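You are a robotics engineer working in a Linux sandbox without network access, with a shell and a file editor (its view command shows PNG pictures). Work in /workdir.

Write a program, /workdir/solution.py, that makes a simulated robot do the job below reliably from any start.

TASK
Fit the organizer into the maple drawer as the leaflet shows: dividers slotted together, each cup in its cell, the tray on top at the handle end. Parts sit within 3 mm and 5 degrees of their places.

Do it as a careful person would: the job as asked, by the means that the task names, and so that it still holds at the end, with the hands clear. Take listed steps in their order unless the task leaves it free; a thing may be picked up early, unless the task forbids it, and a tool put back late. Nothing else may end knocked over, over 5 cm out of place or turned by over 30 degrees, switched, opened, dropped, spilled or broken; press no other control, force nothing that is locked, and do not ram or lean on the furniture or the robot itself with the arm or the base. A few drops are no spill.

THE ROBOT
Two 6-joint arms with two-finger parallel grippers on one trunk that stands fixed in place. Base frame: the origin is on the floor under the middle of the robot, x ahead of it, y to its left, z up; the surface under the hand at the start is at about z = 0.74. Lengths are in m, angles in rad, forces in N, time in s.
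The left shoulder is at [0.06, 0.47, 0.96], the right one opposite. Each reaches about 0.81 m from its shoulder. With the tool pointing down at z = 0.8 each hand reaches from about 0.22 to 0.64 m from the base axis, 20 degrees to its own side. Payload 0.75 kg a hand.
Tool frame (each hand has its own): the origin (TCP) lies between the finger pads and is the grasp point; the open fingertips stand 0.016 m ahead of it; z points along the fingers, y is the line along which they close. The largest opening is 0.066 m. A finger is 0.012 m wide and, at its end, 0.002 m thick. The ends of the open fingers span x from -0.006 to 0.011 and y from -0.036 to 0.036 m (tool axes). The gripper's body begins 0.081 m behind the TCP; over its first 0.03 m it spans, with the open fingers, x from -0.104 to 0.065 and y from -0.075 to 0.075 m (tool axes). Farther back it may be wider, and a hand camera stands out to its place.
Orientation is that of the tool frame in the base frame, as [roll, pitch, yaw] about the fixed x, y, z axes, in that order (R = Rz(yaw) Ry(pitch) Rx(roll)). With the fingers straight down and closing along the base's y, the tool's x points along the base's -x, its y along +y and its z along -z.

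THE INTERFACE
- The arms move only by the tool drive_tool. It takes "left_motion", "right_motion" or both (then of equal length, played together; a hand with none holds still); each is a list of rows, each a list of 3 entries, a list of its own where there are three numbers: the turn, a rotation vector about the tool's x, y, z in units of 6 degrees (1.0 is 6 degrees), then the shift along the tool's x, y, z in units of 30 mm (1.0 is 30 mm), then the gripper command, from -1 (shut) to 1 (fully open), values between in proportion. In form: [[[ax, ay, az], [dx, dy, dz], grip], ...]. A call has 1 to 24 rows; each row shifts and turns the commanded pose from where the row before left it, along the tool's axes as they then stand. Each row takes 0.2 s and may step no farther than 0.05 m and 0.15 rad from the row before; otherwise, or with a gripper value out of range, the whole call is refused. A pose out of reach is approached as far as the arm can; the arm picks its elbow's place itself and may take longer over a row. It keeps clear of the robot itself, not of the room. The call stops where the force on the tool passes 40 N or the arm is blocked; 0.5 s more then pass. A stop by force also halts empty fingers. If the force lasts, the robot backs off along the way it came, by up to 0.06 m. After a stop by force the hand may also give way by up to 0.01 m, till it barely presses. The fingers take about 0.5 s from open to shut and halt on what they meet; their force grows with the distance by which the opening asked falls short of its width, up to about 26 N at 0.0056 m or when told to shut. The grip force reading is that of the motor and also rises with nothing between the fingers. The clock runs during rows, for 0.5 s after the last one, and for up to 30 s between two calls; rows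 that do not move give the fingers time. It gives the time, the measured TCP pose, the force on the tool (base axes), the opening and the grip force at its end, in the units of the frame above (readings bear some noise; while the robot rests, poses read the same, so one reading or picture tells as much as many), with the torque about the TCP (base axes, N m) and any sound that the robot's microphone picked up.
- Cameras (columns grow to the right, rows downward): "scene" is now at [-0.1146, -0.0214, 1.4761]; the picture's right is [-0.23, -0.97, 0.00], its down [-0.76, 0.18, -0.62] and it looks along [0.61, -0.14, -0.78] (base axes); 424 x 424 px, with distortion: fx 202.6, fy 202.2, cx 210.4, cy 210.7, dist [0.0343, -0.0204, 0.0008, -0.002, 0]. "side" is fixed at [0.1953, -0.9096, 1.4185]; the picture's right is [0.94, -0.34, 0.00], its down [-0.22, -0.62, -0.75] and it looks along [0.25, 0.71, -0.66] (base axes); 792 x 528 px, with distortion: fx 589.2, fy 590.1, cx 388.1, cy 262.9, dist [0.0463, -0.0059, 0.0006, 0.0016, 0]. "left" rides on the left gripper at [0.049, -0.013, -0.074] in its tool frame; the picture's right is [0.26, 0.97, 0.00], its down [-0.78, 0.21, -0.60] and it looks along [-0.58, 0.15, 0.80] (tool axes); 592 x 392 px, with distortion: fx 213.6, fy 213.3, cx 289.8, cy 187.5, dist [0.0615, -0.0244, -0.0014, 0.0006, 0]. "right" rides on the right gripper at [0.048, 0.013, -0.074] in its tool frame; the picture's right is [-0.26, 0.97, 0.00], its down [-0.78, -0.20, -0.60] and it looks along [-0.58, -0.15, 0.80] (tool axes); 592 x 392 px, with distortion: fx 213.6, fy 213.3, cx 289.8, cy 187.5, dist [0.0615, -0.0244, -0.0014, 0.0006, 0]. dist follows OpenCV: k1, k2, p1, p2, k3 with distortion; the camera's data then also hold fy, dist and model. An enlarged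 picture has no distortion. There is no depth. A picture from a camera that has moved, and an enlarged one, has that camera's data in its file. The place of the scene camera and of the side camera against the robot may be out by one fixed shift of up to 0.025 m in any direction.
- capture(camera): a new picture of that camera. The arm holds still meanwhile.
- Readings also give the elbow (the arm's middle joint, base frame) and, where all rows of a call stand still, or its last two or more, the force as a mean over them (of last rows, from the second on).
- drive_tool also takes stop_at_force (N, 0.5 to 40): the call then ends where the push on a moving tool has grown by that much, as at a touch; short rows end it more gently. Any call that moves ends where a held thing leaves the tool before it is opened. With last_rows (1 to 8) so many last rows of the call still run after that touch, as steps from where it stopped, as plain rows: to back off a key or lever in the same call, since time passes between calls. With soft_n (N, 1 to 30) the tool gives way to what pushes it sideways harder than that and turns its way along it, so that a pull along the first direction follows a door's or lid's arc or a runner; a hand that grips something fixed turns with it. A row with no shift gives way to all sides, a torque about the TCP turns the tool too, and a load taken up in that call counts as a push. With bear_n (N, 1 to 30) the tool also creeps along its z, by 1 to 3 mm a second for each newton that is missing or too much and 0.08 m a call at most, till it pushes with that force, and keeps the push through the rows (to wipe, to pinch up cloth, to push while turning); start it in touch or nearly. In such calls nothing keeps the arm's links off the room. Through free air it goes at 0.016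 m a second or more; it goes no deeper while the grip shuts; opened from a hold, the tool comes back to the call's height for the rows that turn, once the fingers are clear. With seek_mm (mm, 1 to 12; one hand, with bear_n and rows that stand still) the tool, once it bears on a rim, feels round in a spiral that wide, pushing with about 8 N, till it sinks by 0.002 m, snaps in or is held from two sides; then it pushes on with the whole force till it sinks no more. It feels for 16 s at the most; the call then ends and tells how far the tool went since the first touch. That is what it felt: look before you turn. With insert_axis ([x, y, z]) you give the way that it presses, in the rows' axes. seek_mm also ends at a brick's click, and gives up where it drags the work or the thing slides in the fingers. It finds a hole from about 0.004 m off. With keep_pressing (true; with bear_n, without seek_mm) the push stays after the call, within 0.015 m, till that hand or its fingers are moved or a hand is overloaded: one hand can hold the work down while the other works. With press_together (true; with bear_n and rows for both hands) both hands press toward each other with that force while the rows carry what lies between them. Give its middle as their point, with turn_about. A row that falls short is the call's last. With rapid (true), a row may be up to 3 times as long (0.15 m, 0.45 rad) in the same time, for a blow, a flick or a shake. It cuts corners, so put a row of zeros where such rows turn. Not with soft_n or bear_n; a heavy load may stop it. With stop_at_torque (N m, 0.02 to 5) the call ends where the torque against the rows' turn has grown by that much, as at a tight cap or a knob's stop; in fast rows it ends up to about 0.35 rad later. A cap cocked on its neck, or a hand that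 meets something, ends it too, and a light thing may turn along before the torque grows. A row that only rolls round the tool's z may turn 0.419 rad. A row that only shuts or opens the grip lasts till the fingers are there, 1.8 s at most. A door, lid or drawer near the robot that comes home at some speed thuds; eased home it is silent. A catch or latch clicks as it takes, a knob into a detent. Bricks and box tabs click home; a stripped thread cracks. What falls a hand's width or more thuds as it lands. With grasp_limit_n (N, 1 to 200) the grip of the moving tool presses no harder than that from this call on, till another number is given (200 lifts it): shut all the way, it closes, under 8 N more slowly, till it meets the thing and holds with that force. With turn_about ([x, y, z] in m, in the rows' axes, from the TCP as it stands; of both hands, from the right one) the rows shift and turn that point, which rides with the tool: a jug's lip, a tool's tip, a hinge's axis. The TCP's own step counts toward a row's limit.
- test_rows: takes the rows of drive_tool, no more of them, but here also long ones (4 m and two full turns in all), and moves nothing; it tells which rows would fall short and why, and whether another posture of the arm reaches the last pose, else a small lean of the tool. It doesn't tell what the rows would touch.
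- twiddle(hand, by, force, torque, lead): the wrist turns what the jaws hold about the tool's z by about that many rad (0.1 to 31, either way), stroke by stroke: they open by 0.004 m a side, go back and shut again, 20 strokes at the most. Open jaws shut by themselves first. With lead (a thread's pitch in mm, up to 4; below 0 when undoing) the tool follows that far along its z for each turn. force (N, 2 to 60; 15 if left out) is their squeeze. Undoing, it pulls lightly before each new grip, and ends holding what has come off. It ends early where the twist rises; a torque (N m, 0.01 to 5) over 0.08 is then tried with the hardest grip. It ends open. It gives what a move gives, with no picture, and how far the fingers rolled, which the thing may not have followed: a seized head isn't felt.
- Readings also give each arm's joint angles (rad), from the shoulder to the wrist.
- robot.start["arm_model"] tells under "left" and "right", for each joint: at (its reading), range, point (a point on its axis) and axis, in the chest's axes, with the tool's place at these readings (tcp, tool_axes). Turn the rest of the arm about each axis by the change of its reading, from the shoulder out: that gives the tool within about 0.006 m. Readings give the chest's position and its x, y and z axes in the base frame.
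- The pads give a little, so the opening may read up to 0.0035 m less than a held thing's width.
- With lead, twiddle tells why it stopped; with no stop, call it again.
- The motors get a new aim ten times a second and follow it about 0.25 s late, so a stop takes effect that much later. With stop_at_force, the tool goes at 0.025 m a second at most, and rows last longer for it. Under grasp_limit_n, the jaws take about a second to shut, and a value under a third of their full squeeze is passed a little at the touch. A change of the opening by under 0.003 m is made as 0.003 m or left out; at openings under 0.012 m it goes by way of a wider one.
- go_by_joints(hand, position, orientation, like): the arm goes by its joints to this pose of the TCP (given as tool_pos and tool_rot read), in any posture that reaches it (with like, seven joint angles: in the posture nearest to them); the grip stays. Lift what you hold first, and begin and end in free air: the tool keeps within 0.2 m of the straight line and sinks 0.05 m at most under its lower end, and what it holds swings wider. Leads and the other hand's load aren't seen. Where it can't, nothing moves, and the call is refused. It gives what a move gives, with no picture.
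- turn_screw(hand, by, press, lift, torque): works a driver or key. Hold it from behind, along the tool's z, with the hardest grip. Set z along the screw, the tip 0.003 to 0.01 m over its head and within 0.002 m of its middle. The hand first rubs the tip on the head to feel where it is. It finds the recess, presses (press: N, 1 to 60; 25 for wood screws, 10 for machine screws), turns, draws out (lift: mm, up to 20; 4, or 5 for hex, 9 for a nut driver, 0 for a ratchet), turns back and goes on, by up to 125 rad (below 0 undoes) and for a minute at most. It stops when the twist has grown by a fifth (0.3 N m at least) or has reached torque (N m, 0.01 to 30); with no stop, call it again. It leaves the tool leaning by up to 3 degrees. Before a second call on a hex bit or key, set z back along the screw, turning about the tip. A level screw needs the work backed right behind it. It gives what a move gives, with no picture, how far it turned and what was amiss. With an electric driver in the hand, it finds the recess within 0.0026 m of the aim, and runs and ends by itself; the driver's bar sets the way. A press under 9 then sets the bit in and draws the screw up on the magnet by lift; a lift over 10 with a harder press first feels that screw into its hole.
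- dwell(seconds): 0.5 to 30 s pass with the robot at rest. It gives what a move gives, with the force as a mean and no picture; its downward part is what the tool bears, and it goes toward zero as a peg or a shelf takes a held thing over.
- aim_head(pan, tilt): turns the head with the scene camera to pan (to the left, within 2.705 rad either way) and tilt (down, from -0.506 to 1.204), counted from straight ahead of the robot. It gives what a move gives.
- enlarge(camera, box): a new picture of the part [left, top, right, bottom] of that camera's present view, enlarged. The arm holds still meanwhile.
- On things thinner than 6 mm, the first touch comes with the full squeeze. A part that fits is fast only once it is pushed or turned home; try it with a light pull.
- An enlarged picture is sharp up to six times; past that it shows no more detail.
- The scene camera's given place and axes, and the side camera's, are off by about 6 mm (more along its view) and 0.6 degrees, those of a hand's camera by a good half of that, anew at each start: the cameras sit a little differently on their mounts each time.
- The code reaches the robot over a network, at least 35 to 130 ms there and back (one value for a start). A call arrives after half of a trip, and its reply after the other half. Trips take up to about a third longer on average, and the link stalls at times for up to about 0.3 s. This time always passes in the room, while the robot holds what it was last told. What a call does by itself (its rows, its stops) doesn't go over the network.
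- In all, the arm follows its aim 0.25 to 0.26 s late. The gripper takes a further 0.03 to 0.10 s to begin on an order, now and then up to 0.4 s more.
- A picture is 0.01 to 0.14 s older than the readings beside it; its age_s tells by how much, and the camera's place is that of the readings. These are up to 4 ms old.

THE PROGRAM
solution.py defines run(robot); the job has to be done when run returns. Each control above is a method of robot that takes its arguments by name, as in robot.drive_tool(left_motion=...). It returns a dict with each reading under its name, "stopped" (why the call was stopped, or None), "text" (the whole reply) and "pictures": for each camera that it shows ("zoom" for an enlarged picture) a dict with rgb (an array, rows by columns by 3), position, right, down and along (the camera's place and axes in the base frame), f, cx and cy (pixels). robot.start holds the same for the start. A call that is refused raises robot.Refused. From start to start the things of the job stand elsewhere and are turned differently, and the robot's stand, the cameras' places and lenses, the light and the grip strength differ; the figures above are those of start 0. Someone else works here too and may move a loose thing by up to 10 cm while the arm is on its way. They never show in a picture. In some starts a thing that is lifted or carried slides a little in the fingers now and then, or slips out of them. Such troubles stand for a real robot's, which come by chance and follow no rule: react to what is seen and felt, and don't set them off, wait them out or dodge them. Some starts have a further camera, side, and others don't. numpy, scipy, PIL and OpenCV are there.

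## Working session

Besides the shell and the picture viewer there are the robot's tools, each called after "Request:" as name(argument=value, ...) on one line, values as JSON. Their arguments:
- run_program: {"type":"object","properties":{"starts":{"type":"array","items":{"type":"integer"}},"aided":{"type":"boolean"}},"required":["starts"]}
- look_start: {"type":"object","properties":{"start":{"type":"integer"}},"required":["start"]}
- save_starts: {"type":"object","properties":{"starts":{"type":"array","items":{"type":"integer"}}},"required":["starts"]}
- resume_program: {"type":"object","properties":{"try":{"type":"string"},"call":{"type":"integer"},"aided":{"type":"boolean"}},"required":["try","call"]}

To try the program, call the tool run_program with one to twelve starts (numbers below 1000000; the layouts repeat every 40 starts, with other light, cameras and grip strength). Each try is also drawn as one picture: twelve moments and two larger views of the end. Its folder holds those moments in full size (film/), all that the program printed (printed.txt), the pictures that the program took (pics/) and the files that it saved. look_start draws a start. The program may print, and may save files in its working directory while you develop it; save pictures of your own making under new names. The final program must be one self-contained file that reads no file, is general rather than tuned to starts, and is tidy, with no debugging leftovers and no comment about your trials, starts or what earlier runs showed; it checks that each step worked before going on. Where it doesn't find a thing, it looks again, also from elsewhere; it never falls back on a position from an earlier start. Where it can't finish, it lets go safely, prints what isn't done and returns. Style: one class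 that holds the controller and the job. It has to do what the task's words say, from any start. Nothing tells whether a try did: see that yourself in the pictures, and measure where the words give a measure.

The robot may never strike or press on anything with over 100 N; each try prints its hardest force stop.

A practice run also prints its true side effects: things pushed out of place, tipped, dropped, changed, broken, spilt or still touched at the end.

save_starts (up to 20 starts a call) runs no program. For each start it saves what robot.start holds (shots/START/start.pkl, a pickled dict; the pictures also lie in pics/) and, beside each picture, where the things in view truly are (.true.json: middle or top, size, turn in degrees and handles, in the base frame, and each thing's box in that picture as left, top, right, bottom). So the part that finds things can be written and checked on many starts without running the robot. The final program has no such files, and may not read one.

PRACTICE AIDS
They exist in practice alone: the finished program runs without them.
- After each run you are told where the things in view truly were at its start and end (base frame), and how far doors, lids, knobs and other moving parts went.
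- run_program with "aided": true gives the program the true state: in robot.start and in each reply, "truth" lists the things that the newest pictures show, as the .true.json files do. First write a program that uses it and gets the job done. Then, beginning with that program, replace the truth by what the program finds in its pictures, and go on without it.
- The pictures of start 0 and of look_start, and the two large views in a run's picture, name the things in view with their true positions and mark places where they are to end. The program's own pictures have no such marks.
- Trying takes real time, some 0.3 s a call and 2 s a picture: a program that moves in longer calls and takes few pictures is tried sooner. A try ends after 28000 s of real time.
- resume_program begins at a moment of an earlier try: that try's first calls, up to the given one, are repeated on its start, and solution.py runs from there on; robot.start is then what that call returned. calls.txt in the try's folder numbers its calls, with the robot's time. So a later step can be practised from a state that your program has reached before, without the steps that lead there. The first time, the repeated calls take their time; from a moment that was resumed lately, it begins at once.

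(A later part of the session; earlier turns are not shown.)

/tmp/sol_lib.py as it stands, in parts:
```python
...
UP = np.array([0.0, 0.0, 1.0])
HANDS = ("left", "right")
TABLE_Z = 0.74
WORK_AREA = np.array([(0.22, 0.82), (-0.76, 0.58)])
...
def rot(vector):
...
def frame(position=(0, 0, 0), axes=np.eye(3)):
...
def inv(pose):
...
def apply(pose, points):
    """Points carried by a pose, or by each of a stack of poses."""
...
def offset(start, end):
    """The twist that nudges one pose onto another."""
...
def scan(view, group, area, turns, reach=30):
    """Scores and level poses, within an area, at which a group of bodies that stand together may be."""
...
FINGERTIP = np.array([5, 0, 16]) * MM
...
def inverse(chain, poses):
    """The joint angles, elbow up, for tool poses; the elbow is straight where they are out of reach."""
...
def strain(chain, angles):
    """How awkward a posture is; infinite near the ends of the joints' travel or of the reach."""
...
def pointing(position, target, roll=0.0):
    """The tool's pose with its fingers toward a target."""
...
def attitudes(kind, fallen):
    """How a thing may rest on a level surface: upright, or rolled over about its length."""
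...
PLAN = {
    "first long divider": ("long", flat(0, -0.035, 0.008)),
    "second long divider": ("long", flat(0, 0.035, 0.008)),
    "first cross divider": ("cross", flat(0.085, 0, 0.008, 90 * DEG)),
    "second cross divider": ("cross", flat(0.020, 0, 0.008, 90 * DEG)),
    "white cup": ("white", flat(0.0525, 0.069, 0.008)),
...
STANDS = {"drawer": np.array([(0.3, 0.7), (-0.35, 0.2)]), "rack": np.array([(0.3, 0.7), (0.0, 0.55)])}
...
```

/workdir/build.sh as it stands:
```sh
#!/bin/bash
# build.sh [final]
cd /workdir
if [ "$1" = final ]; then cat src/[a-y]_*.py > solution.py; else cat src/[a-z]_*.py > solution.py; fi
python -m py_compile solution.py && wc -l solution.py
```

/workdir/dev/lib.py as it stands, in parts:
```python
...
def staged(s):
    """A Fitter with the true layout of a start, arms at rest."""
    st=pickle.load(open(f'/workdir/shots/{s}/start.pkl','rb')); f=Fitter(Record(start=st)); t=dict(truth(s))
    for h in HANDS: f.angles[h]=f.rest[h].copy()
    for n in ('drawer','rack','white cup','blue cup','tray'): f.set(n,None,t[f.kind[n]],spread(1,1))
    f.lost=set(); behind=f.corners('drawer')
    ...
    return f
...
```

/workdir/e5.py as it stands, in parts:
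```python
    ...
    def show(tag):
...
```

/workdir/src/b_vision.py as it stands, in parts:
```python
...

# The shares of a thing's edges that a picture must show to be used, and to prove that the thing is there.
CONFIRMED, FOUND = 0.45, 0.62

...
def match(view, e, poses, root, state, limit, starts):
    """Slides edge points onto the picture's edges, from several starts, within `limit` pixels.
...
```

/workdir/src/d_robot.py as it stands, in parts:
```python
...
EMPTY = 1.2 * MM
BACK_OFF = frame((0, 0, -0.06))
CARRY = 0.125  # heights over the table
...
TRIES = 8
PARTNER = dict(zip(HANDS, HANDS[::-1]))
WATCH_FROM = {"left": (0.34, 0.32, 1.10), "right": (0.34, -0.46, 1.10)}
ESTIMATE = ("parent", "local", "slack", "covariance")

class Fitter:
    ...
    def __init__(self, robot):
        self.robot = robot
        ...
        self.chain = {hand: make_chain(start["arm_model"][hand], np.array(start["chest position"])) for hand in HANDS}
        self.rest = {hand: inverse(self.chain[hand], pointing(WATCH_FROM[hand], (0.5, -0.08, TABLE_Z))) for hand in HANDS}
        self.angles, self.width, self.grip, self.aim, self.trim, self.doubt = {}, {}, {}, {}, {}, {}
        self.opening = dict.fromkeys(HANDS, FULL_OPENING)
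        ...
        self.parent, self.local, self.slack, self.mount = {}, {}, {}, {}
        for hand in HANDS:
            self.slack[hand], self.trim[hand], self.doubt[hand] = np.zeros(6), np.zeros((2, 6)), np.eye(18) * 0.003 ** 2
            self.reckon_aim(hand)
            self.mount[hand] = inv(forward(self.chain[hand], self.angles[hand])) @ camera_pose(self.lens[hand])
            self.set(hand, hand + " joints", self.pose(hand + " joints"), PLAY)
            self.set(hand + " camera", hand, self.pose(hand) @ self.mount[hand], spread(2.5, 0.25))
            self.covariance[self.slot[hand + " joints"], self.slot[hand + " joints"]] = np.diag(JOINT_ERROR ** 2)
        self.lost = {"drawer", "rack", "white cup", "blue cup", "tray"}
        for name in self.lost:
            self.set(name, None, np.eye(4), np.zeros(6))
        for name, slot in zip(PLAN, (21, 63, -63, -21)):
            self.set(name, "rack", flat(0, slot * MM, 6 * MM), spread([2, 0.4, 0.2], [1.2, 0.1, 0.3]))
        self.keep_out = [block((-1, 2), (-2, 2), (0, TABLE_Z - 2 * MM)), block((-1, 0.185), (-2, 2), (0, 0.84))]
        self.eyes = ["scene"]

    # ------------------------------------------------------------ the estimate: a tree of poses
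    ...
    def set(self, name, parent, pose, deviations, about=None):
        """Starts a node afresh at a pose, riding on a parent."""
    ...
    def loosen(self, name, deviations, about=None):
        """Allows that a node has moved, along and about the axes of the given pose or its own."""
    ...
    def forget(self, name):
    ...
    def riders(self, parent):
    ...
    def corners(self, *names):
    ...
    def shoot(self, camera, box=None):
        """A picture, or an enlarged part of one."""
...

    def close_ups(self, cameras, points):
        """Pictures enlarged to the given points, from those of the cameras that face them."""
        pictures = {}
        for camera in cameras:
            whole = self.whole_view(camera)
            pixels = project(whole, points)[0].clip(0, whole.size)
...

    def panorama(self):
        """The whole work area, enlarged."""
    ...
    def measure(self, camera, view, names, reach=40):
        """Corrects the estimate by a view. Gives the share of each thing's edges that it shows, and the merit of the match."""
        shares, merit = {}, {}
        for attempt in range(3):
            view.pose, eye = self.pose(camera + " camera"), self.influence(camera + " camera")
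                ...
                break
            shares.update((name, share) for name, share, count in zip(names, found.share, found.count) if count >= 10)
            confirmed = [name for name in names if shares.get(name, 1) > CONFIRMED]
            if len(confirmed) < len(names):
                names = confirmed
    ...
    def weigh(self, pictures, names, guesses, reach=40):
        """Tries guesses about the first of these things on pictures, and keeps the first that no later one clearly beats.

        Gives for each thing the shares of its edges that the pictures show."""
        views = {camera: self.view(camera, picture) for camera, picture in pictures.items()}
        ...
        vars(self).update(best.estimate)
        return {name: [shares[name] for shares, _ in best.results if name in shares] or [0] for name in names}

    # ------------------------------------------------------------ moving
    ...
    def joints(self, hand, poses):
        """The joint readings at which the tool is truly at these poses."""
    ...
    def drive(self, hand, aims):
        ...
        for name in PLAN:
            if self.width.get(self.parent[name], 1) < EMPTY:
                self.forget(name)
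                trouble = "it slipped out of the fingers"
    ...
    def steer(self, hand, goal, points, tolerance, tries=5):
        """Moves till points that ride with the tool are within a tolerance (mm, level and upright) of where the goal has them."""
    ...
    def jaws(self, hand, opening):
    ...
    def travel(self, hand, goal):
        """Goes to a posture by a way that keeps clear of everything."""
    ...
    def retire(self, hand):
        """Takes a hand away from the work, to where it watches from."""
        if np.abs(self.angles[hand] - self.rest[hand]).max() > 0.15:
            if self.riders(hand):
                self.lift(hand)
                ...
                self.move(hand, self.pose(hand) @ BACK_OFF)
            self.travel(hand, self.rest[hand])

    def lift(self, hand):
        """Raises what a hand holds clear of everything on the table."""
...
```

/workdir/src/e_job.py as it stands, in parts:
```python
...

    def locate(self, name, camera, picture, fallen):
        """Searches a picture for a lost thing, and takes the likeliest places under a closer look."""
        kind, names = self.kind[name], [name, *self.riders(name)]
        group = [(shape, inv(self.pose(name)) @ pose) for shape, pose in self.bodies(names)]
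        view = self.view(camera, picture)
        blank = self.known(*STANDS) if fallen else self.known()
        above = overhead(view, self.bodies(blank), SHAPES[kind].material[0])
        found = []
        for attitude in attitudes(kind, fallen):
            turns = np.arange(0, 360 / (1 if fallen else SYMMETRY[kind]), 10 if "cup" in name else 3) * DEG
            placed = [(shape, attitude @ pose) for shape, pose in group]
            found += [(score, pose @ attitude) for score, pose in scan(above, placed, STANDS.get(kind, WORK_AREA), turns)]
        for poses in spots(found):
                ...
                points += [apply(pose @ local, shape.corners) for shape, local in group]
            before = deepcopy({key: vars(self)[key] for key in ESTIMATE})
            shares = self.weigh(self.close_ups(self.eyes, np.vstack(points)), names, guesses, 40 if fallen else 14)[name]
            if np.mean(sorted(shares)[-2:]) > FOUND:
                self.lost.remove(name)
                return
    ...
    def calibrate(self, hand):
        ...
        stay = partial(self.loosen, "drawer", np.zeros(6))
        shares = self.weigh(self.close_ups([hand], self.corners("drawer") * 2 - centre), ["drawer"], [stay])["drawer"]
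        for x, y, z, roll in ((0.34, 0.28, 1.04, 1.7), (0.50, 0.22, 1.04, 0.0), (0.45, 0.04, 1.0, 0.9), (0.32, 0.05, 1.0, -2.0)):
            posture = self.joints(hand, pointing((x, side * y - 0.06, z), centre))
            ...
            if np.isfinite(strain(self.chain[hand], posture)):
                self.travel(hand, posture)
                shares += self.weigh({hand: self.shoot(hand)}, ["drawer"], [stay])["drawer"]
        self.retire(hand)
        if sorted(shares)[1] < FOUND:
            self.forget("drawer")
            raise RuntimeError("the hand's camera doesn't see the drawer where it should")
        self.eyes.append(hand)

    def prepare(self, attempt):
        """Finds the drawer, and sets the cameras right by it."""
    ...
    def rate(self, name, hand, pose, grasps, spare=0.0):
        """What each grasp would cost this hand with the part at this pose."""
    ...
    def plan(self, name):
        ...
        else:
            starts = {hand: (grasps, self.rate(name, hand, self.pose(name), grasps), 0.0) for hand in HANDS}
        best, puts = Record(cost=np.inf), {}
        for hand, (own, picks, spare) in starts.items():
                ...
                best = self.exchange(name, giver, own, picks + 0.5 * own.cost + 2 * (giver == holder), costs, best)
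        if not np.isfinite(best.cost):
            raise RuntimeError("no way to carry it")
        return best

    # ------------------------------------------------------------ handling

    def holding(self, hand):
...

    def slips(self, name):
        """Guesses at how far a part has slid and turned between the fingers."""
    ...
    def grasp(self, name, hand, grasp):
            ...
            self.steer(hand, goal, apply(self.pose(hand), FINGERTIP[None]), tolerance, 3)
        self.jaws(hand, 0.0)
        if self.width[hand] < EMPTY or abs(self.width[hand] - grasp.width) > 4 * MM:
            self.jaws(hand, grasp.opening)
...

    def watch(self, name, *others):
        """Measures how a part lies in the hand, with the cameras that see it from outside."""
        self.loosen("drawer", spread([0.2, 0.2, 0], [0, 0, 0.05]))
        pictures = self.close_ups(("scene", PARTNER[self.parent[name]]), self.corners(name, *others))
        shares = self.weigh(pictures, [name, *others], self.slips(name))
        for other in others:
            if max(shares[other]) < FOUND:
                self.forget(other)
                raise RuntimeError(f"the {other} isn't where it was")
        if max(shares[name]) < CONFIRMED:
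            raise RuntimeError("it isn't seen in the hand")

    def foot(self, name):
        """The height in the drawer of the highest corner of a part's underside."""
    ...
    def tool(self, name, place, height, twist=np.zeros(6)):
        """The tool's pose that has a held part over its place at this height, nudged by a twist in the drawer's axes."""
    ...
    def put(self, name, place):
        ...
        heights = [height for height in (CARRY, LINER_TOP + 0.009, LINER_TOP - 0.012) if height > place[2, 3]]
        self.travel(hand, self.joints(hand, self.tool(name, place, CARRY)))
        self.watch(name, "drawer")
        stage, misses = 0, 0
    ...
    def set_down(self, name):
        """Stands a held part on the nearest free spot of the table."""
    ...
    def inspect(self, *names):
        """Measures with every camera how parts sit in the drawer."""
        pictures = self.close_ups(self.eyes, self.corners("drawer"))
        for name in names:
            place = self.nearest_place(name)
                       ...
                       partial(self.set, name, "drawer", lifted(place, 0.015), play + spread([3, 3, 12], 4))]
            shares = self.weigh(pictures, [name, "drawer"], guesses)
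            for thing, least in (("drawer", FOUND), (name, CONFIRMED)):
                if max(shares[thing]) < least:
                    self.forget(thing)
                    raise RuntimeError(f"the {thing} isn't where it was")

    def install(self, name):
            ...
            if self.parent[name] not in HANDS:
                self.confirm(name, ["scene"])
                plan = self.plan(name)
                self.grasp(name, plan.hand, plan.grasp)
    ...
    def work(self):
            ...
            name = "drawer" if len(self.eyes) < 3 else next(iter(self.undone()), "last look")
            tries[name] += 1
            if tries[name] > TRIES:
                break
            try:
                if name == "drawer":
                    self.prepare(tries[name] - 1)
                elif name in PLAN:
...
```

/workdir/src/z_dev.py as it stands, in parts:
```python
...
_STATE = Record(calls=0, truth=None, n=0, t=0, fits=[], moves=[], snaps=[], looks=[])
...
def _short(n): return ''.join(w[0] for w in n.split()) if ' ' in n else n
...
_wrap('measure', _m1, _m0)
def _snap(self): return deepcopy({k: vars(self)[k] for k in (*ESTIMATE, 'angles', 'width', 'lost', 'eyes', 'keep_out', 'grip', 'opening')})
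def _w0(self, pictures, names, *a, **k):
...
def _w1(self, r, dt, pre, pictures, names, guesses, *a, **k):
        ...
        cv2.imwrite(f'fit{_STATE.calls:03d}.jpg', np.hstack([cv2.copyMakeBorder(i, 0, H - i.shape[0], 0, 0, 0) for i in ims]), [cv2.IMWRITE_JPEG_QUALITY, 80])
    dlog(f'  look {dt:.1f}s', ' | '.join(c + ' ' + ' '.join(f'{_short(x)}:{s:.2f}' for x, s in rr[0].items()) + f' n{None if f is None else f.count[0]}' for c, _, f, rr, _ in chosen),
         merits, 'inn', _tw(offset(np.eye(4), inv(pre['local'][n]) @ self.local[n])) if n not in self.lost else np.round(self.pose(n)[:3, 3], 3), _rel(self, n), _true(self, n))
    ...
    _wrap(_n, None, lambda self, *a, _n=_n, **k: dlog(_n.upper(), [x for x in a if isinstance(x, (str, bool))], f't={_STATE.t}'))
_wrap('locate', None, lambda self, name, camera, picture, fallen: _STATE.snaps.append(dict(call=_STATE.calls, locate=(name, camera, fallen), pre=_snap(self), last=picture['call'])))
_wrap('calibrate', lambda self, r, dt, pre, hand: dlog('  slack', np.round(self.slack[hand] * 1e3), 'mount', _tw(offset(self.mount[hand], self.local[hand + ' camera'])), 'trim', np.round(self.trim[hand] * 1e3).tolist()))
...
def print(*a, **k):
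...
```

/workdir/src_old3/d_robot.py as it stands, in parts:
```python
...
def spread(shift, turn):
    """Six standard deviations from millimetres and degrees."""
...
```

```bash
cd /workdir && rm -rf src_old4 && cp -r src src_old4 && python - <<'EOF'
import re
def sub(fn, a, b, n=1):
    s = open(fn).read(); assert s.count(a) >= 1, (fn, a); assert n != 1 or s.count(a) == 1, (fn, a, s.count(a)); open(fn, 'w').write(s.replace(a, b))
D, E = 'src/d_robot.py', 'src/e_job.py'
sub('src/b_vision.py', '''# The shares of a thing's edges that a picture must show to be used, and to prove that the thing is there.
CONFIRMED, FOUND = 0.45, 0.62''', '''# The shares of its edges that pictures must show: to keep a thing that is hard to see, to measure it, to take it as found.
FAINT, CONFIRMED, FOUND = 0.3, 0.45, 0.62''')
sub(D, '''        self.rest = {hand: inverse(self.chain[hand], pointing(WATCH_FROM[hand], (0.5, -0.08, TABLE_Z))) for hand in HANDS}
''', '')
sub(D, '''        self.eyes = ["scene"]
''', '''        self.eyes, self.focus, self.attempt = ["scene"], TABLE_MIDDLE, 0
''')
sub(D, '''ESTIMATE = (''', '''TABLE_MIDDLE = (0.5, -0.08, TABLE_Z)
ESTIMATE = (''')
sub(D, '''    def close_ups(self, cameras, points):
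        """Pictures enlarged to the given points, from those of the cameras that face them."""
        pictures = {}
        for camera in cameras:
''', '''    def close_ups(self, points):
        """Pictures enlarged to the given points, from every camera that faces them."""
        pictures = {}
        for camera in self.eyes:
''')
sub(D, '''        """Corrects the estimate by a view. Gives the share of each thing's edges that it shows, and the merit of the match."""
        shares, merit = {}, {}
''', '''        """Corrects the estimate by a view. Gives the share and number of each thing's edge points, and the merit of the match."""
        shares, merit = {}, {}
''')
sub(D, '''            shares.update((name, share) for name, share, count in zip(names, found.share, found.count) if count >= 10)
            confirmed = [name for name in names if shares.get(name, 1) > CONFIRMED]
''', '''            shares.update(zip(names, zip(found.share, found.count)))
            confirmed = [name for name, share, count in zip(names, found.share, found.count) if share > CONFIRMED or count < 10]
''')
sub(D, '''        Gives for each thing the shares of its edges that the pictures show."""''', '''        Gives for each thing the share of its edges that the pictures show."""''')
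sub(D, '''        return {name: [shares[name] for shares, _ in best.results if name in shares] or [0] for name in names}
''', '''        seen = {name: np.array([(0, 2)] + [shares[name] for shares, _ in best.results if name in shares]).T for name in names}
        return {name: np.average(shares, weights=np.minimum(counts, 50)) for name, (shares, counts) in seen.items()}

    def look(self, names, guesses):
        return self.weigh(self.close_ups(self.corners(*names)), names, guesses)
''')
sub(D, '''            if self.width.get(self.parent[name], 1) < EMPTY:
''', '''            if self.parent[name] in HANDS and self.width[self.parent[name]] < self.grip[self.parent[name]].width / 3:
''')
sub(D, '''        """Takes a hand away from the work, to where it watches from."""
        if np.abs(self.angles[hand] - self.rest[hand]).max() > 0.15:
''', '''        """Takes a hand away from the work, to where its camera watches the point of interest."""
        rolls = np.linspace(-1.5, 1.5, 7)
        poses = np.array([pointing(WATCH_FROM[hand], self.focus, roll) for roll in rolls]) @ frame(axes=rot([0, 0.22, 0]))
        postures = inverse(self.chain[hand], poses)
        posture = postures[np.argmin(strain(self.chain[hand], postures) + 0.1 * rolls ** 2)]
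        if np.abs(self.angles[hand] - posture).max() > 0.12:
''')
sub(D, '''            self.travel(hand, self.rest[hand])

''', '''            self.travel(hand, posture)

    def attend(self, point, hands=HANDS):
        self.focus = point
        for hand in hands:
            self.retire(hand)

''')
# ---- job
sub(E, '''        found = []
        for attitude in attitudes(kind, fallen):
''', '''        area, found = STANDS.get(kind, WORK_AREA), []
        if fallen:
            area = (self.pose(name)[:2, 3:] + np.array([-0.085, 0.085]) * (self.attempt + 1)).clip(area[:, :1], area[:, 1:])
        for attitude in attitudes(kind, fallen):
''')
sub(E, '''scan(above, placed, STANDS.get(kind, WORK_AREA), turns)]''', '''scan(above, placed, area, turns)]''')
sub(E, '''            before = deepcopy({key: vars(self)[key] for key in ESTIMATE})
            shares = self.weigh(self.close_ups(self.eyes, np.vstack(points)), names, guesses, 40 if fallen else 14)[name]
            if np.mean(sorted(shares)[-2:]) > FOUND:
''', '''            self.attend(poses[0][:3, 3])
            before = deepcopy({key: vars(self)[key] for key in ESTIMATE})
            if self.weigh(self.close_ups(np.vstack(points)), names, guesses, 40 if fallen else 14)[name] > FOUND:
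''')
sub(E, '''                for hand in HANDS:
                    self.retire(hand)
                picture = self.panorama() if camera == "scene" else self.shoot(camera)
                for name in self.kind:
                    if name in self.lost and (name in wanted or camera == "scene" and "drawer" not in self.lost and len(self.eyes) > 1):
                        self.locate(name, camera, picture, False)
                for name in PLAN:
                    if name in self.lost and name in wanted:
                        self.locate(name, camera, picture, True)
''', '''                self.attend(np.mean([self.pose(name)[:3, 3] for name in self.lost & set(wanted)], 0))
                view = self.view(camera, self.panorama() if camera == "scene" else self.shoot(camera))
                for name in self.kind:
                    if name in self.lost and (name in wanted or camera == "scene" and len(self.eyes) > 1):
                        self.locate(name, view, False)
                for name in PLAN:
                    if name in self.lost and name in wanted:
                        self.locate(name, view, True)
''')
sub(E, '''    def locate(self, name, camera, picture, fallen):
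        """Searches a picture''', '''    def locate(self, name, view, fallen):
        """Searches a view''')
sub(E, '''        view = self.view(camera, picture)
        blank''', '''        blank''')
sub(D, '''            self.set(name, None, np.eye(4), np.zeros(6))
''', '''            self.set(name, None, frame(TABLE_MIDDLE), np.zeros(6))
''')
sub(E, '''        shares = self.weigh(self.close_ups([hand], self.corners("drawer") * 2 - centre), ["drawer"], [stay])["drawer"]
''', '''        self.attend(centre)
        shares = [self.weigh({hand: self.shoot(hand)}, ["drawer"], [stay])["drawer"]]
''')
sub(E, '''shares += self.weigh({hand: self.shoot(hand)}, ["drawer"], [stay])["drawer"]''', '''shares.append(self.weigh({hand: self.shoot(hand)}, ["drawer"], [stay])["drawer"])''')
sub(E, '''    def prepare(self, attempt):''', '''    def prepare(self):''')
sub(E, '''            for hand in HANDS:
                self.travel(hand, self.rest[hand])
            self.robot.aim_head(pan=-0.12 + 0.2 * np.sin(2 * attempt), tilt=0.85)''', '''            self.robot.aim_head(pan=-0.12 + 0.2 * np.sin(2 * self.attempt), tilt=0.85)''')
sub(E, '''            starts = {hand: (grasps, self.rate(name, hand, self.pose(name), grasps), 0.0) for hand in HANDS}
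''', '''            # Each new attempt favours other grasps.
            whim = np.random.default_rng(self.attempt).exponential(2 * self.attempt, len(grasps.cost))
            starts = {hand: (grasps, self.rate(name, hand, self.pose(name), grasps) + whim, 0.0) for hand in HANDS}
''')
s = open(E).read()
a, b = s.index('    def slips(self, name):'), s.index('        self.jaws(hand, 0.0)\n        if self.width[hand] < EMPTY')
s = s[:a] + '''    def slip(self, name, doubt, slide=0.0, swing=0.0):
        """Supposes that a part has slid along its length and swung between the fingers, give or take `doubt` (mm)."""
        pads = self.pose(self.parent[name]) @ frame(FINGERTIP / 2)
        pose = pads @ frame(axes=rot([0, swing, 0])) @ inv(pads) @ self.pose(name) @ frame(np.eye(3)[int(name == "tray")] * slide)
        self.local[name] = inv(self.pose(self.parent[name])) @ pose
        self.loosen(name, spread([doubt, 0.1, doubt], [0.2, 1.2 * doubt, 0.2]), pads)

    def confirm(self, name):
        """Makes sure that a part is still where it is taken to be, or else follows it. Gives how far it has moved."""
        parent, before = self.parent[name], self.pose(name)
        if parent in HANDS:
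            self.watch(name)
        else:
            names = [parent, *self.riders(parent)] if parent else [name]
            shares = self.look(names, [partial(self.loosen, names[0], spread([shift, shift, 0], [0, 0, shift / 2])) for shift in (0.3, 15)])
            self.require(shares, {name: FAINT, names[0]: CONFIRMED})
        return offset(before, self.pose(name))

    def require(self, shares, least):
        """Gives up a thing of which the pictures show too little."""
        for name in sorted(least, key=least.get, reverse=True):
            if shares[name] < least[name]:
                self.forget(name)
                raise RuntimeError(f"the {name} isn't where it was")

    def grasp(self, name, hand, grasp):
        """Closes a hand on a part, wherever that is."""
        self.jaws(hand, grasp.opening)
        self.travel(hand, self.joints(hand, self.pose(name) @ grasp.pose @ BACK_OFF))
        for back, tolerance in ((0.03, (2, 4)), (0.0, (1.3, 2.5)), (0.0, (2, 4))):
            if np.linalg.norm(self.confirm(name) / spread(12, 10)) > 1:
                raise RuntimeError("it has moved")
            self.steer(hand, self.pose(name) @ grasp.pose @ frame((0, 0, -back)), apply(self.pose(hand), FINGERTIP[None]), tolerance, 3)
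''' + s[b:]
a, b = s.index('    def watch(self, name, *others):'), s.index('    def foot(self, name):')
s = s[:a] + '''    def watch(self, name, *others):
        """Measures how a part lies in the hand."""
        self.loosen("drawer", spread([0.2, 0.2, 0], [0, 0, 0.05]))
        shares = self.look([name, *others], [partial(self.slip, name, doubt) for doubt in (1.5, 10)])
        if shares[name] < CONFIRMED:
            guesses = [partial(self.slip, name, 8, slide, swing) for slide in (0, -0.03, 0.03) for swing in (0, -0.4, 0.4, -0.8, 0.8)]
            shares = self.look([name, *others], guesses)
        self.require(shares, dict.fromkeys(others, CONFIRMED))
        if shares[name] < FAINT:
            raise RuntimeError("it isn't seen in the hand")

''' + s[b:]
open(E, 'w').write(s)
sub(E, '''        self.travel(hand, self.joints(hand, self.tool(name, place, CARRY)))
''', '''        self.attend(apply(self.pose("drawer"), place[:3, 3] + 0.06 * UP), [PARTNER[hand]])
        self.travel(hand, self.joints(hand, self.tool(name, place, CARRY)))
''')
sub(E, '''        pictures = self.close_ups(self.eyes, self.corners("drawer"))
''', '''        self.attend(self.corners(*names).mean(0))
        pictures = self.close_ups(self.corners("drawer"))
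''')
sub(E, '''            shares = self.weigh(pictures, [name, "drawer"], guesses)
            for thing, least in (("drawer", FOUND), (name, CONFIRMED)):
                if max(shares[thing]) < least:
                    self.forget(thing)
                    raise RuntimeError(f"the {thing} isn't where it was")
''', '''            self.require(self.weigh(pictures, [name, "drawer"], guesses), {"drawer": FOUND, name: CONFIRMED})
''')
sub(E, '''                self.confirm(name, ["scene"])
''', '''                self.attend(self.pose(name)[:3, 3])
                self.confirm(name)
''')
sub(E, '''        if not np.isfinite(best.cost):
            raise RuntimeError("no way to carry it")
''', '''        if not np.isfinite(best.cost):
            if holder in HANDS:
                self.set_down(name)
            self.forget(name)
            raise RuntimeError("no way to carry it")
''')
sub(E, '''            tries[name] += 1
            if tries[name] > TRIES:
                break
''', '''            self.attempt = tries[name]
            tries[name] += 1
            if self.attempt == TRIES:
                break
''')
sub(E, 'self.prepare(tries[name] - 1)', 'self.prepare()')
Z = 'src/z_dev.py'
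sub(Z, '''f'{_short(x)}:{s:.2f}' for x, s in rr[0].items()) + f' n{None if f is None else f.count[0]}' for c, _, f, rr, _ in chosen),''',
       '''f'{_short(x)}:{s[0]:.2f}/{s[1]}' for x, s in list(rr[0].items())) for c, _, f, rr, _ in chosen).replace('drawer', 'D').replace('scene', 'S').replace('left', 'L').replace('right', 'R'), f'= {r[n]:.2f}',''')
sub(Z, '''lambda self, name, camera, picture, fallen: _STATE.snaps.append(dict(call=_STATE.calls, locate=(name, camera, fallen), pre=_snap(self), last=picture['call'])))''',
       '''lambda self, name, view, fallen: _STATE.snaps.append(dict(call=_STATE.calls, locate=(name, fallen), pre=_snap(self))))''')
sub(Z, "'grip', 'opening')", "'grip', 'opening', 'focus', 'attempt')")
sub('dev/lib.py', "for h in HANDS: f.angles[h]=f.rest[h].copy()", "for h in HANDS: f.angles[h]=inverse(f.chain[h], pointing(WATCH_FROM[h], (0.5, -0.08, TABLE_Z)))")
EOF
cat > dev/t28.py <<'EOF'
from lib import *
f=staged(0)
rolls = np.linspace(-1.5, 1.5, 7)
for hand in HANDS:
    for x in (0.25,0.45,0.7):
        for y in (-0.7,-0.45,-0.2,0.1,0.35,0.55):
            poses = np.array([pointing(WATCH_FROM[hand], (x,y,0.76), roll) for roll in rolls]) @ frame(axes=rot([0, 0.22, 0]))
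            P = inverse(f.chain[hand], poses); c=strain(f.chain[hand], P) + 0.1 * rolls ** 2; k=c.argmin()
            print(hand,x,y,rolls[k],round(c[k],2),np.round(P[k],2))
EOF
./build.sh && cd dev && python t28.py
```

```text
1556 solution.py
left 0.25 -0.7 0.5 0.37 [-0.08 -0.04  1.89  1.07  1.79 -0.75]
left 0.25 -0.45 0.5 0.32 [-0.05 -0.04  1.84  0.99  1.8  -0.68]
left 0.25 -0.2 0.5 0.25 [ 0.01 -0.03  1.75  0.86  1.81 -0.56]
left 0.25 0.1 0.5 0.11 [ 0.18  0.03  1.53  0.54  1.91 -0.29]
left 0.25 0.35 -0.5 0.04 [0.38 0.12 1.35 0.21 2.08 0.96]
left 0.25 0.55 -1.5 0.23 [ 0.59  0.12  1.34 -0.18  2.08  2.07]
left 0.45 -0.7 0.5 0.39 [-0.1  -0.16  2.01  1.1   1.62 -0.86]
left 0.45 -0.45 0.5 0.34 [-0.07 -0.2   1.99  1.02  1.58 -0.8 ]
left 0.45 -0.2 0.5 0.25 [-0.01 -0.25  1.94  0.87  1.51 -0.68]
left 0.45 0.1 0.5 0.08 [ 0.23 -0.29  1.81  0.42  1.44 -0.33]
left 0.45 0.35 0.0 0.0 [ 0.57 -0.16  1.62 -0.12  1.65  0.56]
left 0.45 0.55 0.0 0.07 [ 0.76  0.05  1.48 -0.47  1.96  0.72]
left 0.7 -0.7 0.5 0.41 [-0.1  -0.33  2.15  1.13  1.4  -0.97]
left 0.7 -0.45 0.5 0.35 [-0.06 -0.4   2.15  1.04  1.28 -0.91]
left 0.7 -0.2 0.5 0.24 [ 0.06 -0.49  2.15  0.84  1.1  -0.74]
left 0.7 0.1 0.5 0.03 [ 0.44 -0.55  2.09  0.09  0.94 -0.09]
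left 0.7 0.35 0.0 0.07 [ 0.77 -0.41  1.96 -0.48  1.23  0.85]
left 0.7 0.55 0.0 0.15 [ 0.92 -0.19  1.81 -0.72  1.59  0.98]
right 0.25 -0.7 0.5 0.07 [ 0.27  0.05  1.51 -0.39  2.11  0.73]
right 0.25 -0.45 0.0 0.0 [0.01 0.05 1.46 0.04 2.12 0.02]
right 0.25 -0.2 0.0 0.08 [-0.28  0.06  1.55  0.53  2.12 -0.21]
right 0.25 0.1 -0.5 0.18 [-0.39  0.06  1.66  0.73  2.1  -0.85]
right 0.25 0.35 -0.5 0.23 [-0.44  0.07  1.71  0.84  2.11 -0.92]
right 0.25 0.55 -0.5 0.26 [-0.46  0.08  1.74  0.89  2.11 -0.95]
right 0.45 -0.7 0.0 0.1 [ 0.42 -0.2   1.77 -0.57  1.76  0.43]
right 0.45 -0.45 0.0 0.0 [ 0.02 -0.31  1.77  0.03  1.6   0.01]
right 0.45 -0.2 -0.5 0.11 [-0.33 -0.25  1.8   0.53  1.69 -0.84]
right 0.45 0.1 -0.5 0.22 [-0.48 -0.12  1.83  0.8   1.86 -1.  ]
right 0.45 0.35 -0.5 0.26 [-0.51 -0.06  1.85  0.89  1.94 -1.05]
right 0.45 0.55 -0.5 0.29 [-0.52 -0.03  1.85  0.94  1.98 -1.07]
right 0.7 -0.7 0.5 0.14 [ 0.44 -0.54  2.09 -0.61  1.27  1.03]
right 0.7 -0.45 0.0 0.0 [ 0.03 -0.63  2.11  0.    1.07  0.03]
right 0.7 -0.2 -0.5 0.14 [-0.37 -0.56  2.1   0.62  1.26 -0.98]
right 0.7 0.1 -0.5 0.27 [-0.56 -0.35  2.05  0.9   1.58 -1.18]
right 0.7 0.35 -0.5 0.31 [-0.58 -0.23  2.02  0.97  1.73 -1.2 ]
right 0.7 0.55 -0.5 0.33 [-0.59 -0.17  1.99  1.    1.8  -1.2 ]
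```

```bash
cd /workdir && python - <<'EOF'
E='src/e_job.py'
s=open(E).read()
a='''                self.set_down(name)
            self.forget(name)
'''
assert a in s
s=s.replace(a,'''                self.set_down(name)
            if self.parent[name] is None:
                self.forget(name)
''')
open(E,'w').write(s)
EOF
./build.sh
```

```text
1557 solution.py
```

Request:
run_program(starts=[0,4,11,31], aided=true)

```text
start 0: the program ran to its end; ended at 988 s after 576 calls; force stops 0; side effects: none; picture: runs/014_start0/film.png
truly, at the start (base frame, m): maple drawer case middle [0.449, -0.177, 0.79], turned 90.0 degrees; long divider middle [0.455, 0.249, 0.766], turned 19.0 degrees; cross divider middle [0.483, 0.17, 0.766], turned 19.0 degrees; long divider middle [0.469, 0.21, 0.766], turned 19.0 degrees; cross divider middle [0.496, 0.131, 0.766], turned 19.0 degrees; blue organizer cup middle [0.581, -0.431, 0.776], turned -43.0 degrees; white organizer cup middle [0.344, -0.465, 0.776], turned 14.0 degrees; sliding top tray middle [0.469, -0.547, 0.757], turned -86.0 degrees; divider board middle [0.476, 0.19, 0.75], turned -71.0 degrees; cup board middle [0.466, -0.5, 0.743], turned -86.0 degrees
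truly, at the end (base frame, m): maple drawer case middle [0.449, -0.177, 0.79], turned 90.0 degrees; long divider middle [0.455, 0.249, 0.766], turned 19.0 degrees; cross divider middle [0.483, 0.17, 0.766], turned 19.0 degrees; long divider middle [0.469, 0.21, 0.766], turned 19.0 degrees; cross divider middle [0.496, 0.131, 0.766], turned 19.0 degrees; blue organizer cup middle [0.581, -0.431, 0.776], turned -43.0 degrees; white organizer cup middle [0.344, -0.465, 0.776], turned 14.0 degrees; sliding top tray middle [0.469, -0.547, 0.757], turned -86.0 degrees; cup board middle [0.466, -0.5, 0.743], turned -86.0 degrees; divider board middle [0.476, 0.19, 0.75], turned -71.0 degrees
first long divider: no sight of the rack
first long divider: no sight of the rack
first long divider: no sight of the rack
first long divider: no sight of the rack
first long divider: no sight of the rack
first long divider: no sight of the rack
first long divider: no sight of the rack
first long divider: no sight of the rack
Not done: first long divider, second long divider, first cross divider, second cross divider, white cup, blue cup, tray
real 1574 cpu 401 calls 576 sim 988.0

start 4: the program ran to its end; ended at 355 s after 224 calls; force stops 0; side effects: none; picture: runs/014_start4/film.png
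truly, at the start (base frame, m): maple drawer case middle [0.432, -0.019, 0.79], turned -90.0 degrees; long divider middle [0.414, 0.359, 0.766], turned 4.0 degrees; cross divider middle [0.42, 0.275, 0.766], turned 4.0 degrees; long divider middle [0.417, 0.317, 0.766], turned 4.0 degrees; cross divider middle [0.422, 0.233, 0.766], turned 4.0 degrees; blue organizer cup middle [0.529, -0.296, 0.776], turned 99.0 degrees; white organizer cup middle [0.319, -0.347, 0.776], turned 20.0 degrees; sliding top tray middle [0.477, -0.437, 0.757], turned 140.0 degrees; divider board middle [0.418, 0.296, 0.75], turned -86.0 degrees; cup board middle [0.414, -0.384, 0.743], turned -86.0 degrees
truly, at the end (base frame, m): maple drawer case middle [0.432, -0.019, 0.79], turned -90.0 degrees; long divider middle [0.414, 0.359, 0.766], turned 4.0 degrees; cross divider middle [0.42, 0.275, 0.766], turned 4.0 degrees; long divider middle [0.417, 0.317, 0.766], turned 4.0 degrees; cross divider middle [0.422, 0.233, 0.766], turned 4.0 degrees; blue organizer cup middle [0.529, -0.296, 0.776], turned 99.0 degrees; white organizer cup middle [0.319, -0.347, 0.776], turned 20.0 degrees; sliding top tray middle [0.477, -0.437, 0.757], turned 140.0 degrees; divider board middle [0.418, 0.296, 0.75], turned -86.0 degrees; cup board middle [0.414, -0.384, 0.743], turned -86.0 degrees
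first long divider: the first long divider isn't where it was
first long divider: the fingers didn't close on it
first long divider: the fingers didn't close on it
first long divider: the fingers didn't close on it
first long divider: the fingers didn't close on it
first long divider: the fingers didn't close on it
first long divider: the fingers didn't close on it
first long divider: the fingers didn't close on it
Not done: first long divider, second long divider, first cross divider, second cross divider, white cup, blue cup, tray
real 545 cpu 82 calls 224 sim 355.0

start 11: the program ran to its end; ended at 2802 s after 1236 calls; force stops 0; side effects: none; picture: runs/014_start11/film.png
truly, at the start (base frame, m): maple drawer case middle [0.598, -0.096, 0.79], turned -94.0 degrees; long divider middle [0.526, 0.298, 0.766], turned -4.0 degrees; cross divider middle [0.521, 0.214, 0.766], turned -4.0 degrees; long divider middle [0.523, 0.256, 0.766], turned -4.0 degrees; cross divider middle [0.518, 0.172, 0.766], turned -4.0 degrees; blue organizer cup middle [0.672, -0.39, 0.776], turned -87.0 degrees; white organizer cup middle [0.4, -0.335, 0.773], turned -95.0 degrees; sliding top tray middle [0.62, -0.482, 0.757], turned 90.0 degrees; divider board middle [0.522, 0.235, 0.75], turned -94.0 degrees
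truly, at the end (base frame, m): maple drawer case middle [0.604, -0.093, 0.79], turned -93.0 degrees; long divider middle [0.638, -0.122, 0.768], turned -93.0 degrees; cross divider middle [0.521, 0.212, 0.766], turned -3.0 degrees; long divider middle [0.568, -0.118, 0.768], turned -93.0 degrees; cross divider middle [0.518, 0.17, 0.766], turned -3.0 degrees; blue organizer cup middle [0.672, -0.39, 0.776], turned -87.0 degrees; white organizer cup middle [0.4, -0.335, 0.773], turned -95.0 degrees; sliding top tray middle [0.62, -0.482, 0.757], turned 90.0 degrees; divider board middle [0.522, 0.233, 0.75], turned -93.0 degrees; cup board middle [0.573, -0.425, 0.743], turned -93.0 degrees
first long divider: the first long divider isn't where it was
first long divider: no sight of the first long divider
first long divider: no sight of the first long divider
first long divider: no sight of the first long divider
second long divider: the second long divider isn't where it was
second long divider: no sight of the second long divider
second long divider: no way to carry it
second long divider: it keeps catching
first cross divider: the first cross divider isn't where it was
first cross divider: no sight of the first cross divider
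first cross divider: the arm fell short
first cross divider: no sight of the first cross divider
first cross divider: no way to carry it
first cross divider: no way to carry it
first cross divider: no way to carry it
first cross divider: no way to carry it
Not done: first cross divider, second cross divider, white cup, blue cup, tray
real 4894 cpu 1618 calls 1236 sim 2793.8

start 31: the program ran to its end; ended at 1308 s after 599 calls; force stops 0; side effects: none; picture: runs/014_start31/film.png
truly, at the start (base frame, m): maple drawer case middle [0.495, -0.038, 0.79], turned 177.0 degrees; long divider middle [0.464, 0.386, 0.766], turned 19.0 degrees; cross divider middle [0.491, 0.307, 0.766], turned 19.0 degrees; long divider middle [0.478, 0.346, 0.766], turned 19.0 degrees; cross divider middle [0.505, 0.267, 0.766], turned 19.0 degrees; blue organizer cup middle [0.658, -0.336, 0.776], turned -173.0 degrees; white organizer cup middle [0.446, -0.285, 0.776], turned 3.0 degrees; sliding top tray middle [0.514, -0.395, 0.757], turned -104.0 degrees; cup board middle [0.525, -0.349, 0.743], turned -104.0 degrees
truly, at the end (base frame, m): maple drawer case middle [0.495, -0.038, 0.79], turned 177.0 degrees; long divider middle [0.464, 0.386, 0.766], turned 19.0 degrees; cross divider middle [0.491, 0.306, 0.766], turned 19.0 degrees; long divider middle [0.47, -0.002, 0.768], turned 177.0 degrees; cross divider middle [0.505, 0.267, 0.766], turned 19.0 degrees; blue organizer cup middle [0.658, -0.336, 0.776], turned -173.0 degrees; white organizer cup middle [0.446, -0.285, 0.776], turned 3.0 degrees; sliding top tray middle [0.514, -0.395, 0.757], turned -104.0 degrees; divider board middle [0.485, 0.326, 0.75], turned -71.0 degrees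; cup board middle [0.525, -0.349, 0.743], turned -104.0 degrees
first long divider: the first long divider isn't where it was
first long divider: no sight of the first long divider
first long divider: no sight of the first long divider
first long divider: no sight of the first long divider
first long divider: no sight of the first long divider
Not done: first long divider, second long divider, first cross divider, second cross divider, white cup, blue cup, tray
real 2059 cpu 635 calls 599 sim 1308.0
```

```bash
cd /workdir; for s in 0 4; do echo == $s; cut -c1-260 runs/014_start$s/dev.txt | grep -v ' mv \|travel\|jaws' | head -30; done
```

```text
== 0
[7] LOCATE ['drawer', False] t=9.1
[8]   look 0.2s S D:0.92/443 = 0.88 [252] inn [ 0.47 -0.14  0.74]   vs truth [17 10  0] tilt 0
[8] CALIBRATE ['left'] t=9.1
[9]   look 0.2s L D:0.89/114 = 0.86 [92] inn [-12.   17.8   0.    0.   -0.    0.2]   vs truth [ 0 -2  0] tilt 0
[11]   look 0.1s L D:0.86/118 = 0.83 [87] inn [-4.6 -9.2  0.   0.  -0.  -0. ]   vs truth [ 9 -6  0] tilt 0
[13]   look 0.1s L D:0.77/118 = 0.74 [74] inn [ 6.1  3.3  0.   0.  -0.  -0.1]   vs truth [6 0 0] tilt 0
[15]   look 0.1s L D:0.82/250 = 0.79 [144] inn [-0.7  1.2  0.   0.  -0.   0.1]   vs truth [ 4 -1  0] tilt 0
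[18]   look 0.1s L D:0.94/148 = 0.90 [94] inn [-0.5  1.5 -0.  -0.  -0.  -0. ]   vs truth [ 3 -1  0] tilt 0
[19]   slack [ -4.   0.   0.  12. -14. -61.] mount [-6.3  2.9  4.9  0.  -0.4  0. ] trim [[1.0, -10.0, 3.0, -7.0, 8.0, -0.0], [-0.0, -2.0, 3.0, 3.0, 0.0, 1.0]]
[19] CALIBRATE ['right'] t=43.7
[20]   look 0.2s R D:0.84/125 = 0.81 [89] inn [ 0.  -0.2  0.   0.  -0.   0. ]   vs truth [ 3 -1  0] tilt 0
[23]   look 0.2s R D:0.79/178 = 0.76 [95] inn [-0.5  0.2 -0.   0.  -0.   0. ]   vs truth [ 3 -2  0] tilt 0
[26]   look 0.1s R D:0.81/215 = 0.78 [116] inn [-0.1  0.1 -0.   0.  -0.  -0. ]   vs truth [ 3 -2  0] tilt 0
[29]   look 0.1s R D:0.84/211 = 0.81 [141] inn [ 0.8 -0.7  0.   0.   0.   0.1]   vs truth [ 4 -1  0] tilt 0
[31]   slack [ 27.   8. -15. -77.  -2.  -5.] mount [ 2.   1.8  2.4  0.1 -0.1 -0. ] trim [[-2.0, -1.0, -3.0, 3.0, -0.0, -2.0], [-1.0, -1.0, -2.0, 1.0, -1.0, 1.0]]
[31] INSTALL ['first long divider'] t=73.4
[34] LOCATE ['rack', False] t=73.4
[39]   look 3.3s S rack:0.28/103 fld:0.00/0 sld:0.00/0 fcd:0.00/0 scd:0.00/0 | L rack:0.28/268 fld:0.00/38 sld:0.78/36 fcd:0.00/10 scd:0.00/13 | R rack:0.11/124 fld:0.00/0 sld:0.00/0 fcd:0.00/0 scd:0.00/0 = 0.22 [22, 0] inn [0.48 0.27 0.74]   vs truth [ 1 79  
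[43]   look 1.8s S rack:0.78/89 fld:0.00/0 sld:0.00/0 fcd:0.00/0 scd:0.00/0 | L rack:0.53/238 fld:0.29/17 sld:0.00/1 fcd:0.00/24 scd:0.00/23 | R rack:0.25/99 fld:0.00/0 sld:0.00/0 fcd:0.00/0 scd:0.00/0 = 0.51 [202, 209] inn [0.48 0.19 0.74]   vs truth [2 1 0] 
[47]   look 3.5s S rack:0.83/90 fld:0.00/16 sld:0.00/14 fcd:0.00/30 scd:0.00/12 | L rack:0.49/217 fld:0.00/0 sld:0.00/0 fcd:0.00/0 scd:0.00/0 | R rack:0.30/93 fld:0.00/0 sld:0.00/0 fcd:0.00/0 scd:0.00/0 = 0.53 [212, 215] inn [0.48 0.19 0.74]   vs truth [1 1 0]
[51]   look 4.8s S rack:0.74/90 fld:0.00/0 sld:0.00/0 fcd:0.00/0 scd:0.00/0 | L rack:0.50/129 fld:0.00/9 sld:0.50/2 fcd:0.00/5 scd:0.17/6 | R rack:0.25/56 fld:0.00/0 sld:0.00/0 fcd:0.00/0 scd:0.00/0 = 0.49 [0, 176, 5, 0, 3] inn [0.48 0.19 0.74]   vs truth [1 0
[51] LOCATE ['white cup', False] t=95.8
[56]   look 0.8s S wc:0.84/88 | L wc:0.93/29 | R wc:0.84/246 = 0.85 [181, 185, 186] inn [ 0.35 -0.47  0.74]   vs truth [ 7 -3 -4] tilt 0
[56] LOCATE ['blue cup', False] t=108.3
[61]   look 0.8s S bc:0.93/68 | L bc:0.79/24 | R bc:0.94/176 = 0.89 [175, 174, 174] inn [ 0.59 -0.43  0.74]   vs truth [ 9 -3 -4] tilt 0
[61] LOCATE ['tray', False] t=115.3
[66]   look 0.5s S tray:0.96/196 | L tray:0.90/21 | R tray:0.94/300 = 0.93 [230] inn [ 0.48 -0.55  0.74]   vs truth [ 7 -2 -4] tilt 0
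[69] LOCATE ['rack', False] t=133.4
[74]   look 4.4s S rack:0.73/93 fld:0.00/0 sld:0.00/0 fcd:0.00/0 scd:0.00/0 | L rack:0.45/161 fld:0.90/10 sld:0.80/10 fcd:0.00/7 scd:0.00/8 | R rack:0.26/58 fld:0.00/0 sld:0.00/0 fcd:0.00/0 scd:0.00/0 = 0.47 [4, 96, 5, 108] inn [0.48 0.19 0.74]   vs truth [1 0
[78]   look 5.3s S rack:0.74/88 fld:0.00/11 sld:0.00/14 fcd:0.00/22 scd:0.00/6 | L rack:0.53/158 fld:0.00/0 sld:0.00/0 fcd:0.00/0 scd:0.00/0 | R rack:0.27/113 fld:0.00/0 sld:0.00/0 fcd:0.00/0 scd:0.00/0 = 0.51 [181, 181, 188] inn [0.48 0.19 0.74]   vs truth [1
== 4
[7] LOCATE ['drawer', False] t=9.9
[10]   look 0.5s S D:0.91/440 = 0.87 [256, 216] inn [ 0.42 -0.04  0.74]   vs truth [-11   9   0] tilt 0
[10] CALIBRATE ['left'] t=21.7
[11]   look 0.5s L D:0.80/97 = 0.77 [80] inn [-0.5  2.9 -0.   0.  -0.  -0.1]   vs truth [-8  9  0] tilt 0
[13]   look 0.2s L D:0.84/117 = 0.81 [84] inn [ 6.5 19.   0.   0.   0.  -0.1]   vs truth [11  3  0] tilt 0
[15]   look 0.1s L D:0.81/185 = 0.77 [105] inn [-0.6 -7.5  0.   0.   0.   0.1]   vs truth [4 3 0] tilt 0
[17]   look 0.1s L D:0.89/213 = 0.85 [137] inn [ 0.2 -1.1  0.1  0.   0.   0. ]   vs truth [3 3 0] tilt 0
[18]   slack [ 18.   6.  -6. -51.  -6.  58.] mount [-3.8  4.7  2.7 -0.1  0.2 -0.1] trim [[-0.0, -8.0, 4.0, -1.0, 3.0, -1.0], [-0.0, -3.0, -0.0, 2.0, 1.0, -1.0]]
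[18] CALIBRATE ['right'] t=42.5
[19]   look 0.2s R D:0.86/107 = 0.83 [86] inn [ 2.9 -5.1  0.   0.  -0.  -0.6]   vs truth [-2  0  0] tilt 0
[22]   look 0.1s R D:0.84/135 = 0.81 [94] inn [-0.9  0.5  0.   0.  -0.   0. ]   vs truth [-2  1  0] tilt 0
[24]   look 0.1s R D:0.82/170 = 0.79 [106] inn [ 0.  -1.   0.  -0.  -0.  -0.2]   vs truth [-2  1  0] tilt 0
[26]   look 0.1s R D:0.74/299 = 0.71 [170] inn [ 2.5 -2.   0.  -0.  -0.  -0.1]   vs truth [-4 -1  0] tilt 0
[29]   look 0.1s R D:0.87/193 = 0.84 [130] inn [ 0.4 -0.1 -0.  -0.   0.   0. ]   vs truth [-4 -2  0] tilt 0
[31]   slack [-32.   0.  11.  72.  20. -10.] mount [-2.6 -0.6 -4.5 -0.3 -0.1  0. ] trim [[-1.0, -6.0, 2.0, -2.0, 2.0, -2.0], [-3.0, -2.0, 0.0, 1.0, 1.0, -2.0]]
[31] INSTALL ['first long divider'] t=75.1
[35] LOCATE ['rack', False] t=76.9
[40]   look 2.6s S rack:0.56/64 fld:0.00/36 sld:0.00/36 fcd:0.00/24 scd:0.00/23 | L rack:0.79/257 fld:0.00/0 sld:0.00/0 fcd:0.00/0 scd:0.00/0 | R rack:0.64/42 fld:0.00/0 sld:0.00/0 fcd:0.00/0 scd:0.00/0 = 0.66 [249, 250] inn [0.42 0.29 0.74]   vs truth [-1 -1 
[40] LOCATE ['white cup', False] t=86.5
[45]   look 0.7s S wc:0.89/87 | L wc:0.85/91 | R wc:0.84/221 = 0.84 [208, 209] inn [ 0.31 -0.35  0.74]   vs truth [-6 -1 -1] tilt 0
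[45] LOCATE ['blue cup', False] t=97.1
[50]   look 2.4s S bc:0.93/70 | L bc:0.92/74 | R bc:0.91/179 = 0.91 [210, 210, 209, 0] inn [ 0.53 -0.3   0.74]   vs truth [-3 -3 -3] tilt 0
[50] LOCATE ['tray', False] t=103.6
[54]   look 0.7s S tray:0.79/222 | L tray:0.78/204 | R tray:0.62/459 = 0.72 [254] inn [ 0.47 -0.44  0.74]   vs truth [-5 -2 -2] tilt 0
[60]   look 2.4s S rack:0.63/65 fld:0.00/38 sld:0.00/38 fcd:0.00/23 scd:0.00/24 | L rack:0.81/187 fld:0.00/12 sld:0.00/11 fcd:0.10/30 scd:0.22/9 | R rack:0.62/29 fld:0.17/6 sld:0.50/2 fcd:0.00/6 scd:0.00/2 = 0.69 [190, 193] inn [ 0.3  0.4 -0.1 -0.  -0.  -0.1] 
[60] FORGET ['first long divider'] t=122.9
[60] PRINT first long divider: the first long divider isn't where it was
[60] INSTALL ['first long divider'] t=122.9
[63] LOCATE ['first long divider', False] t=122.9
[70]   look 3.2s S fld:0.53/49 | L fld:0.50/113 | R fld:0.70/190 = 0.57 [107, 108, 105, 88, 88] inn [ 0.72 -0.76  0.74]   vs truth [  298 -1079    -3] tilt 0
```

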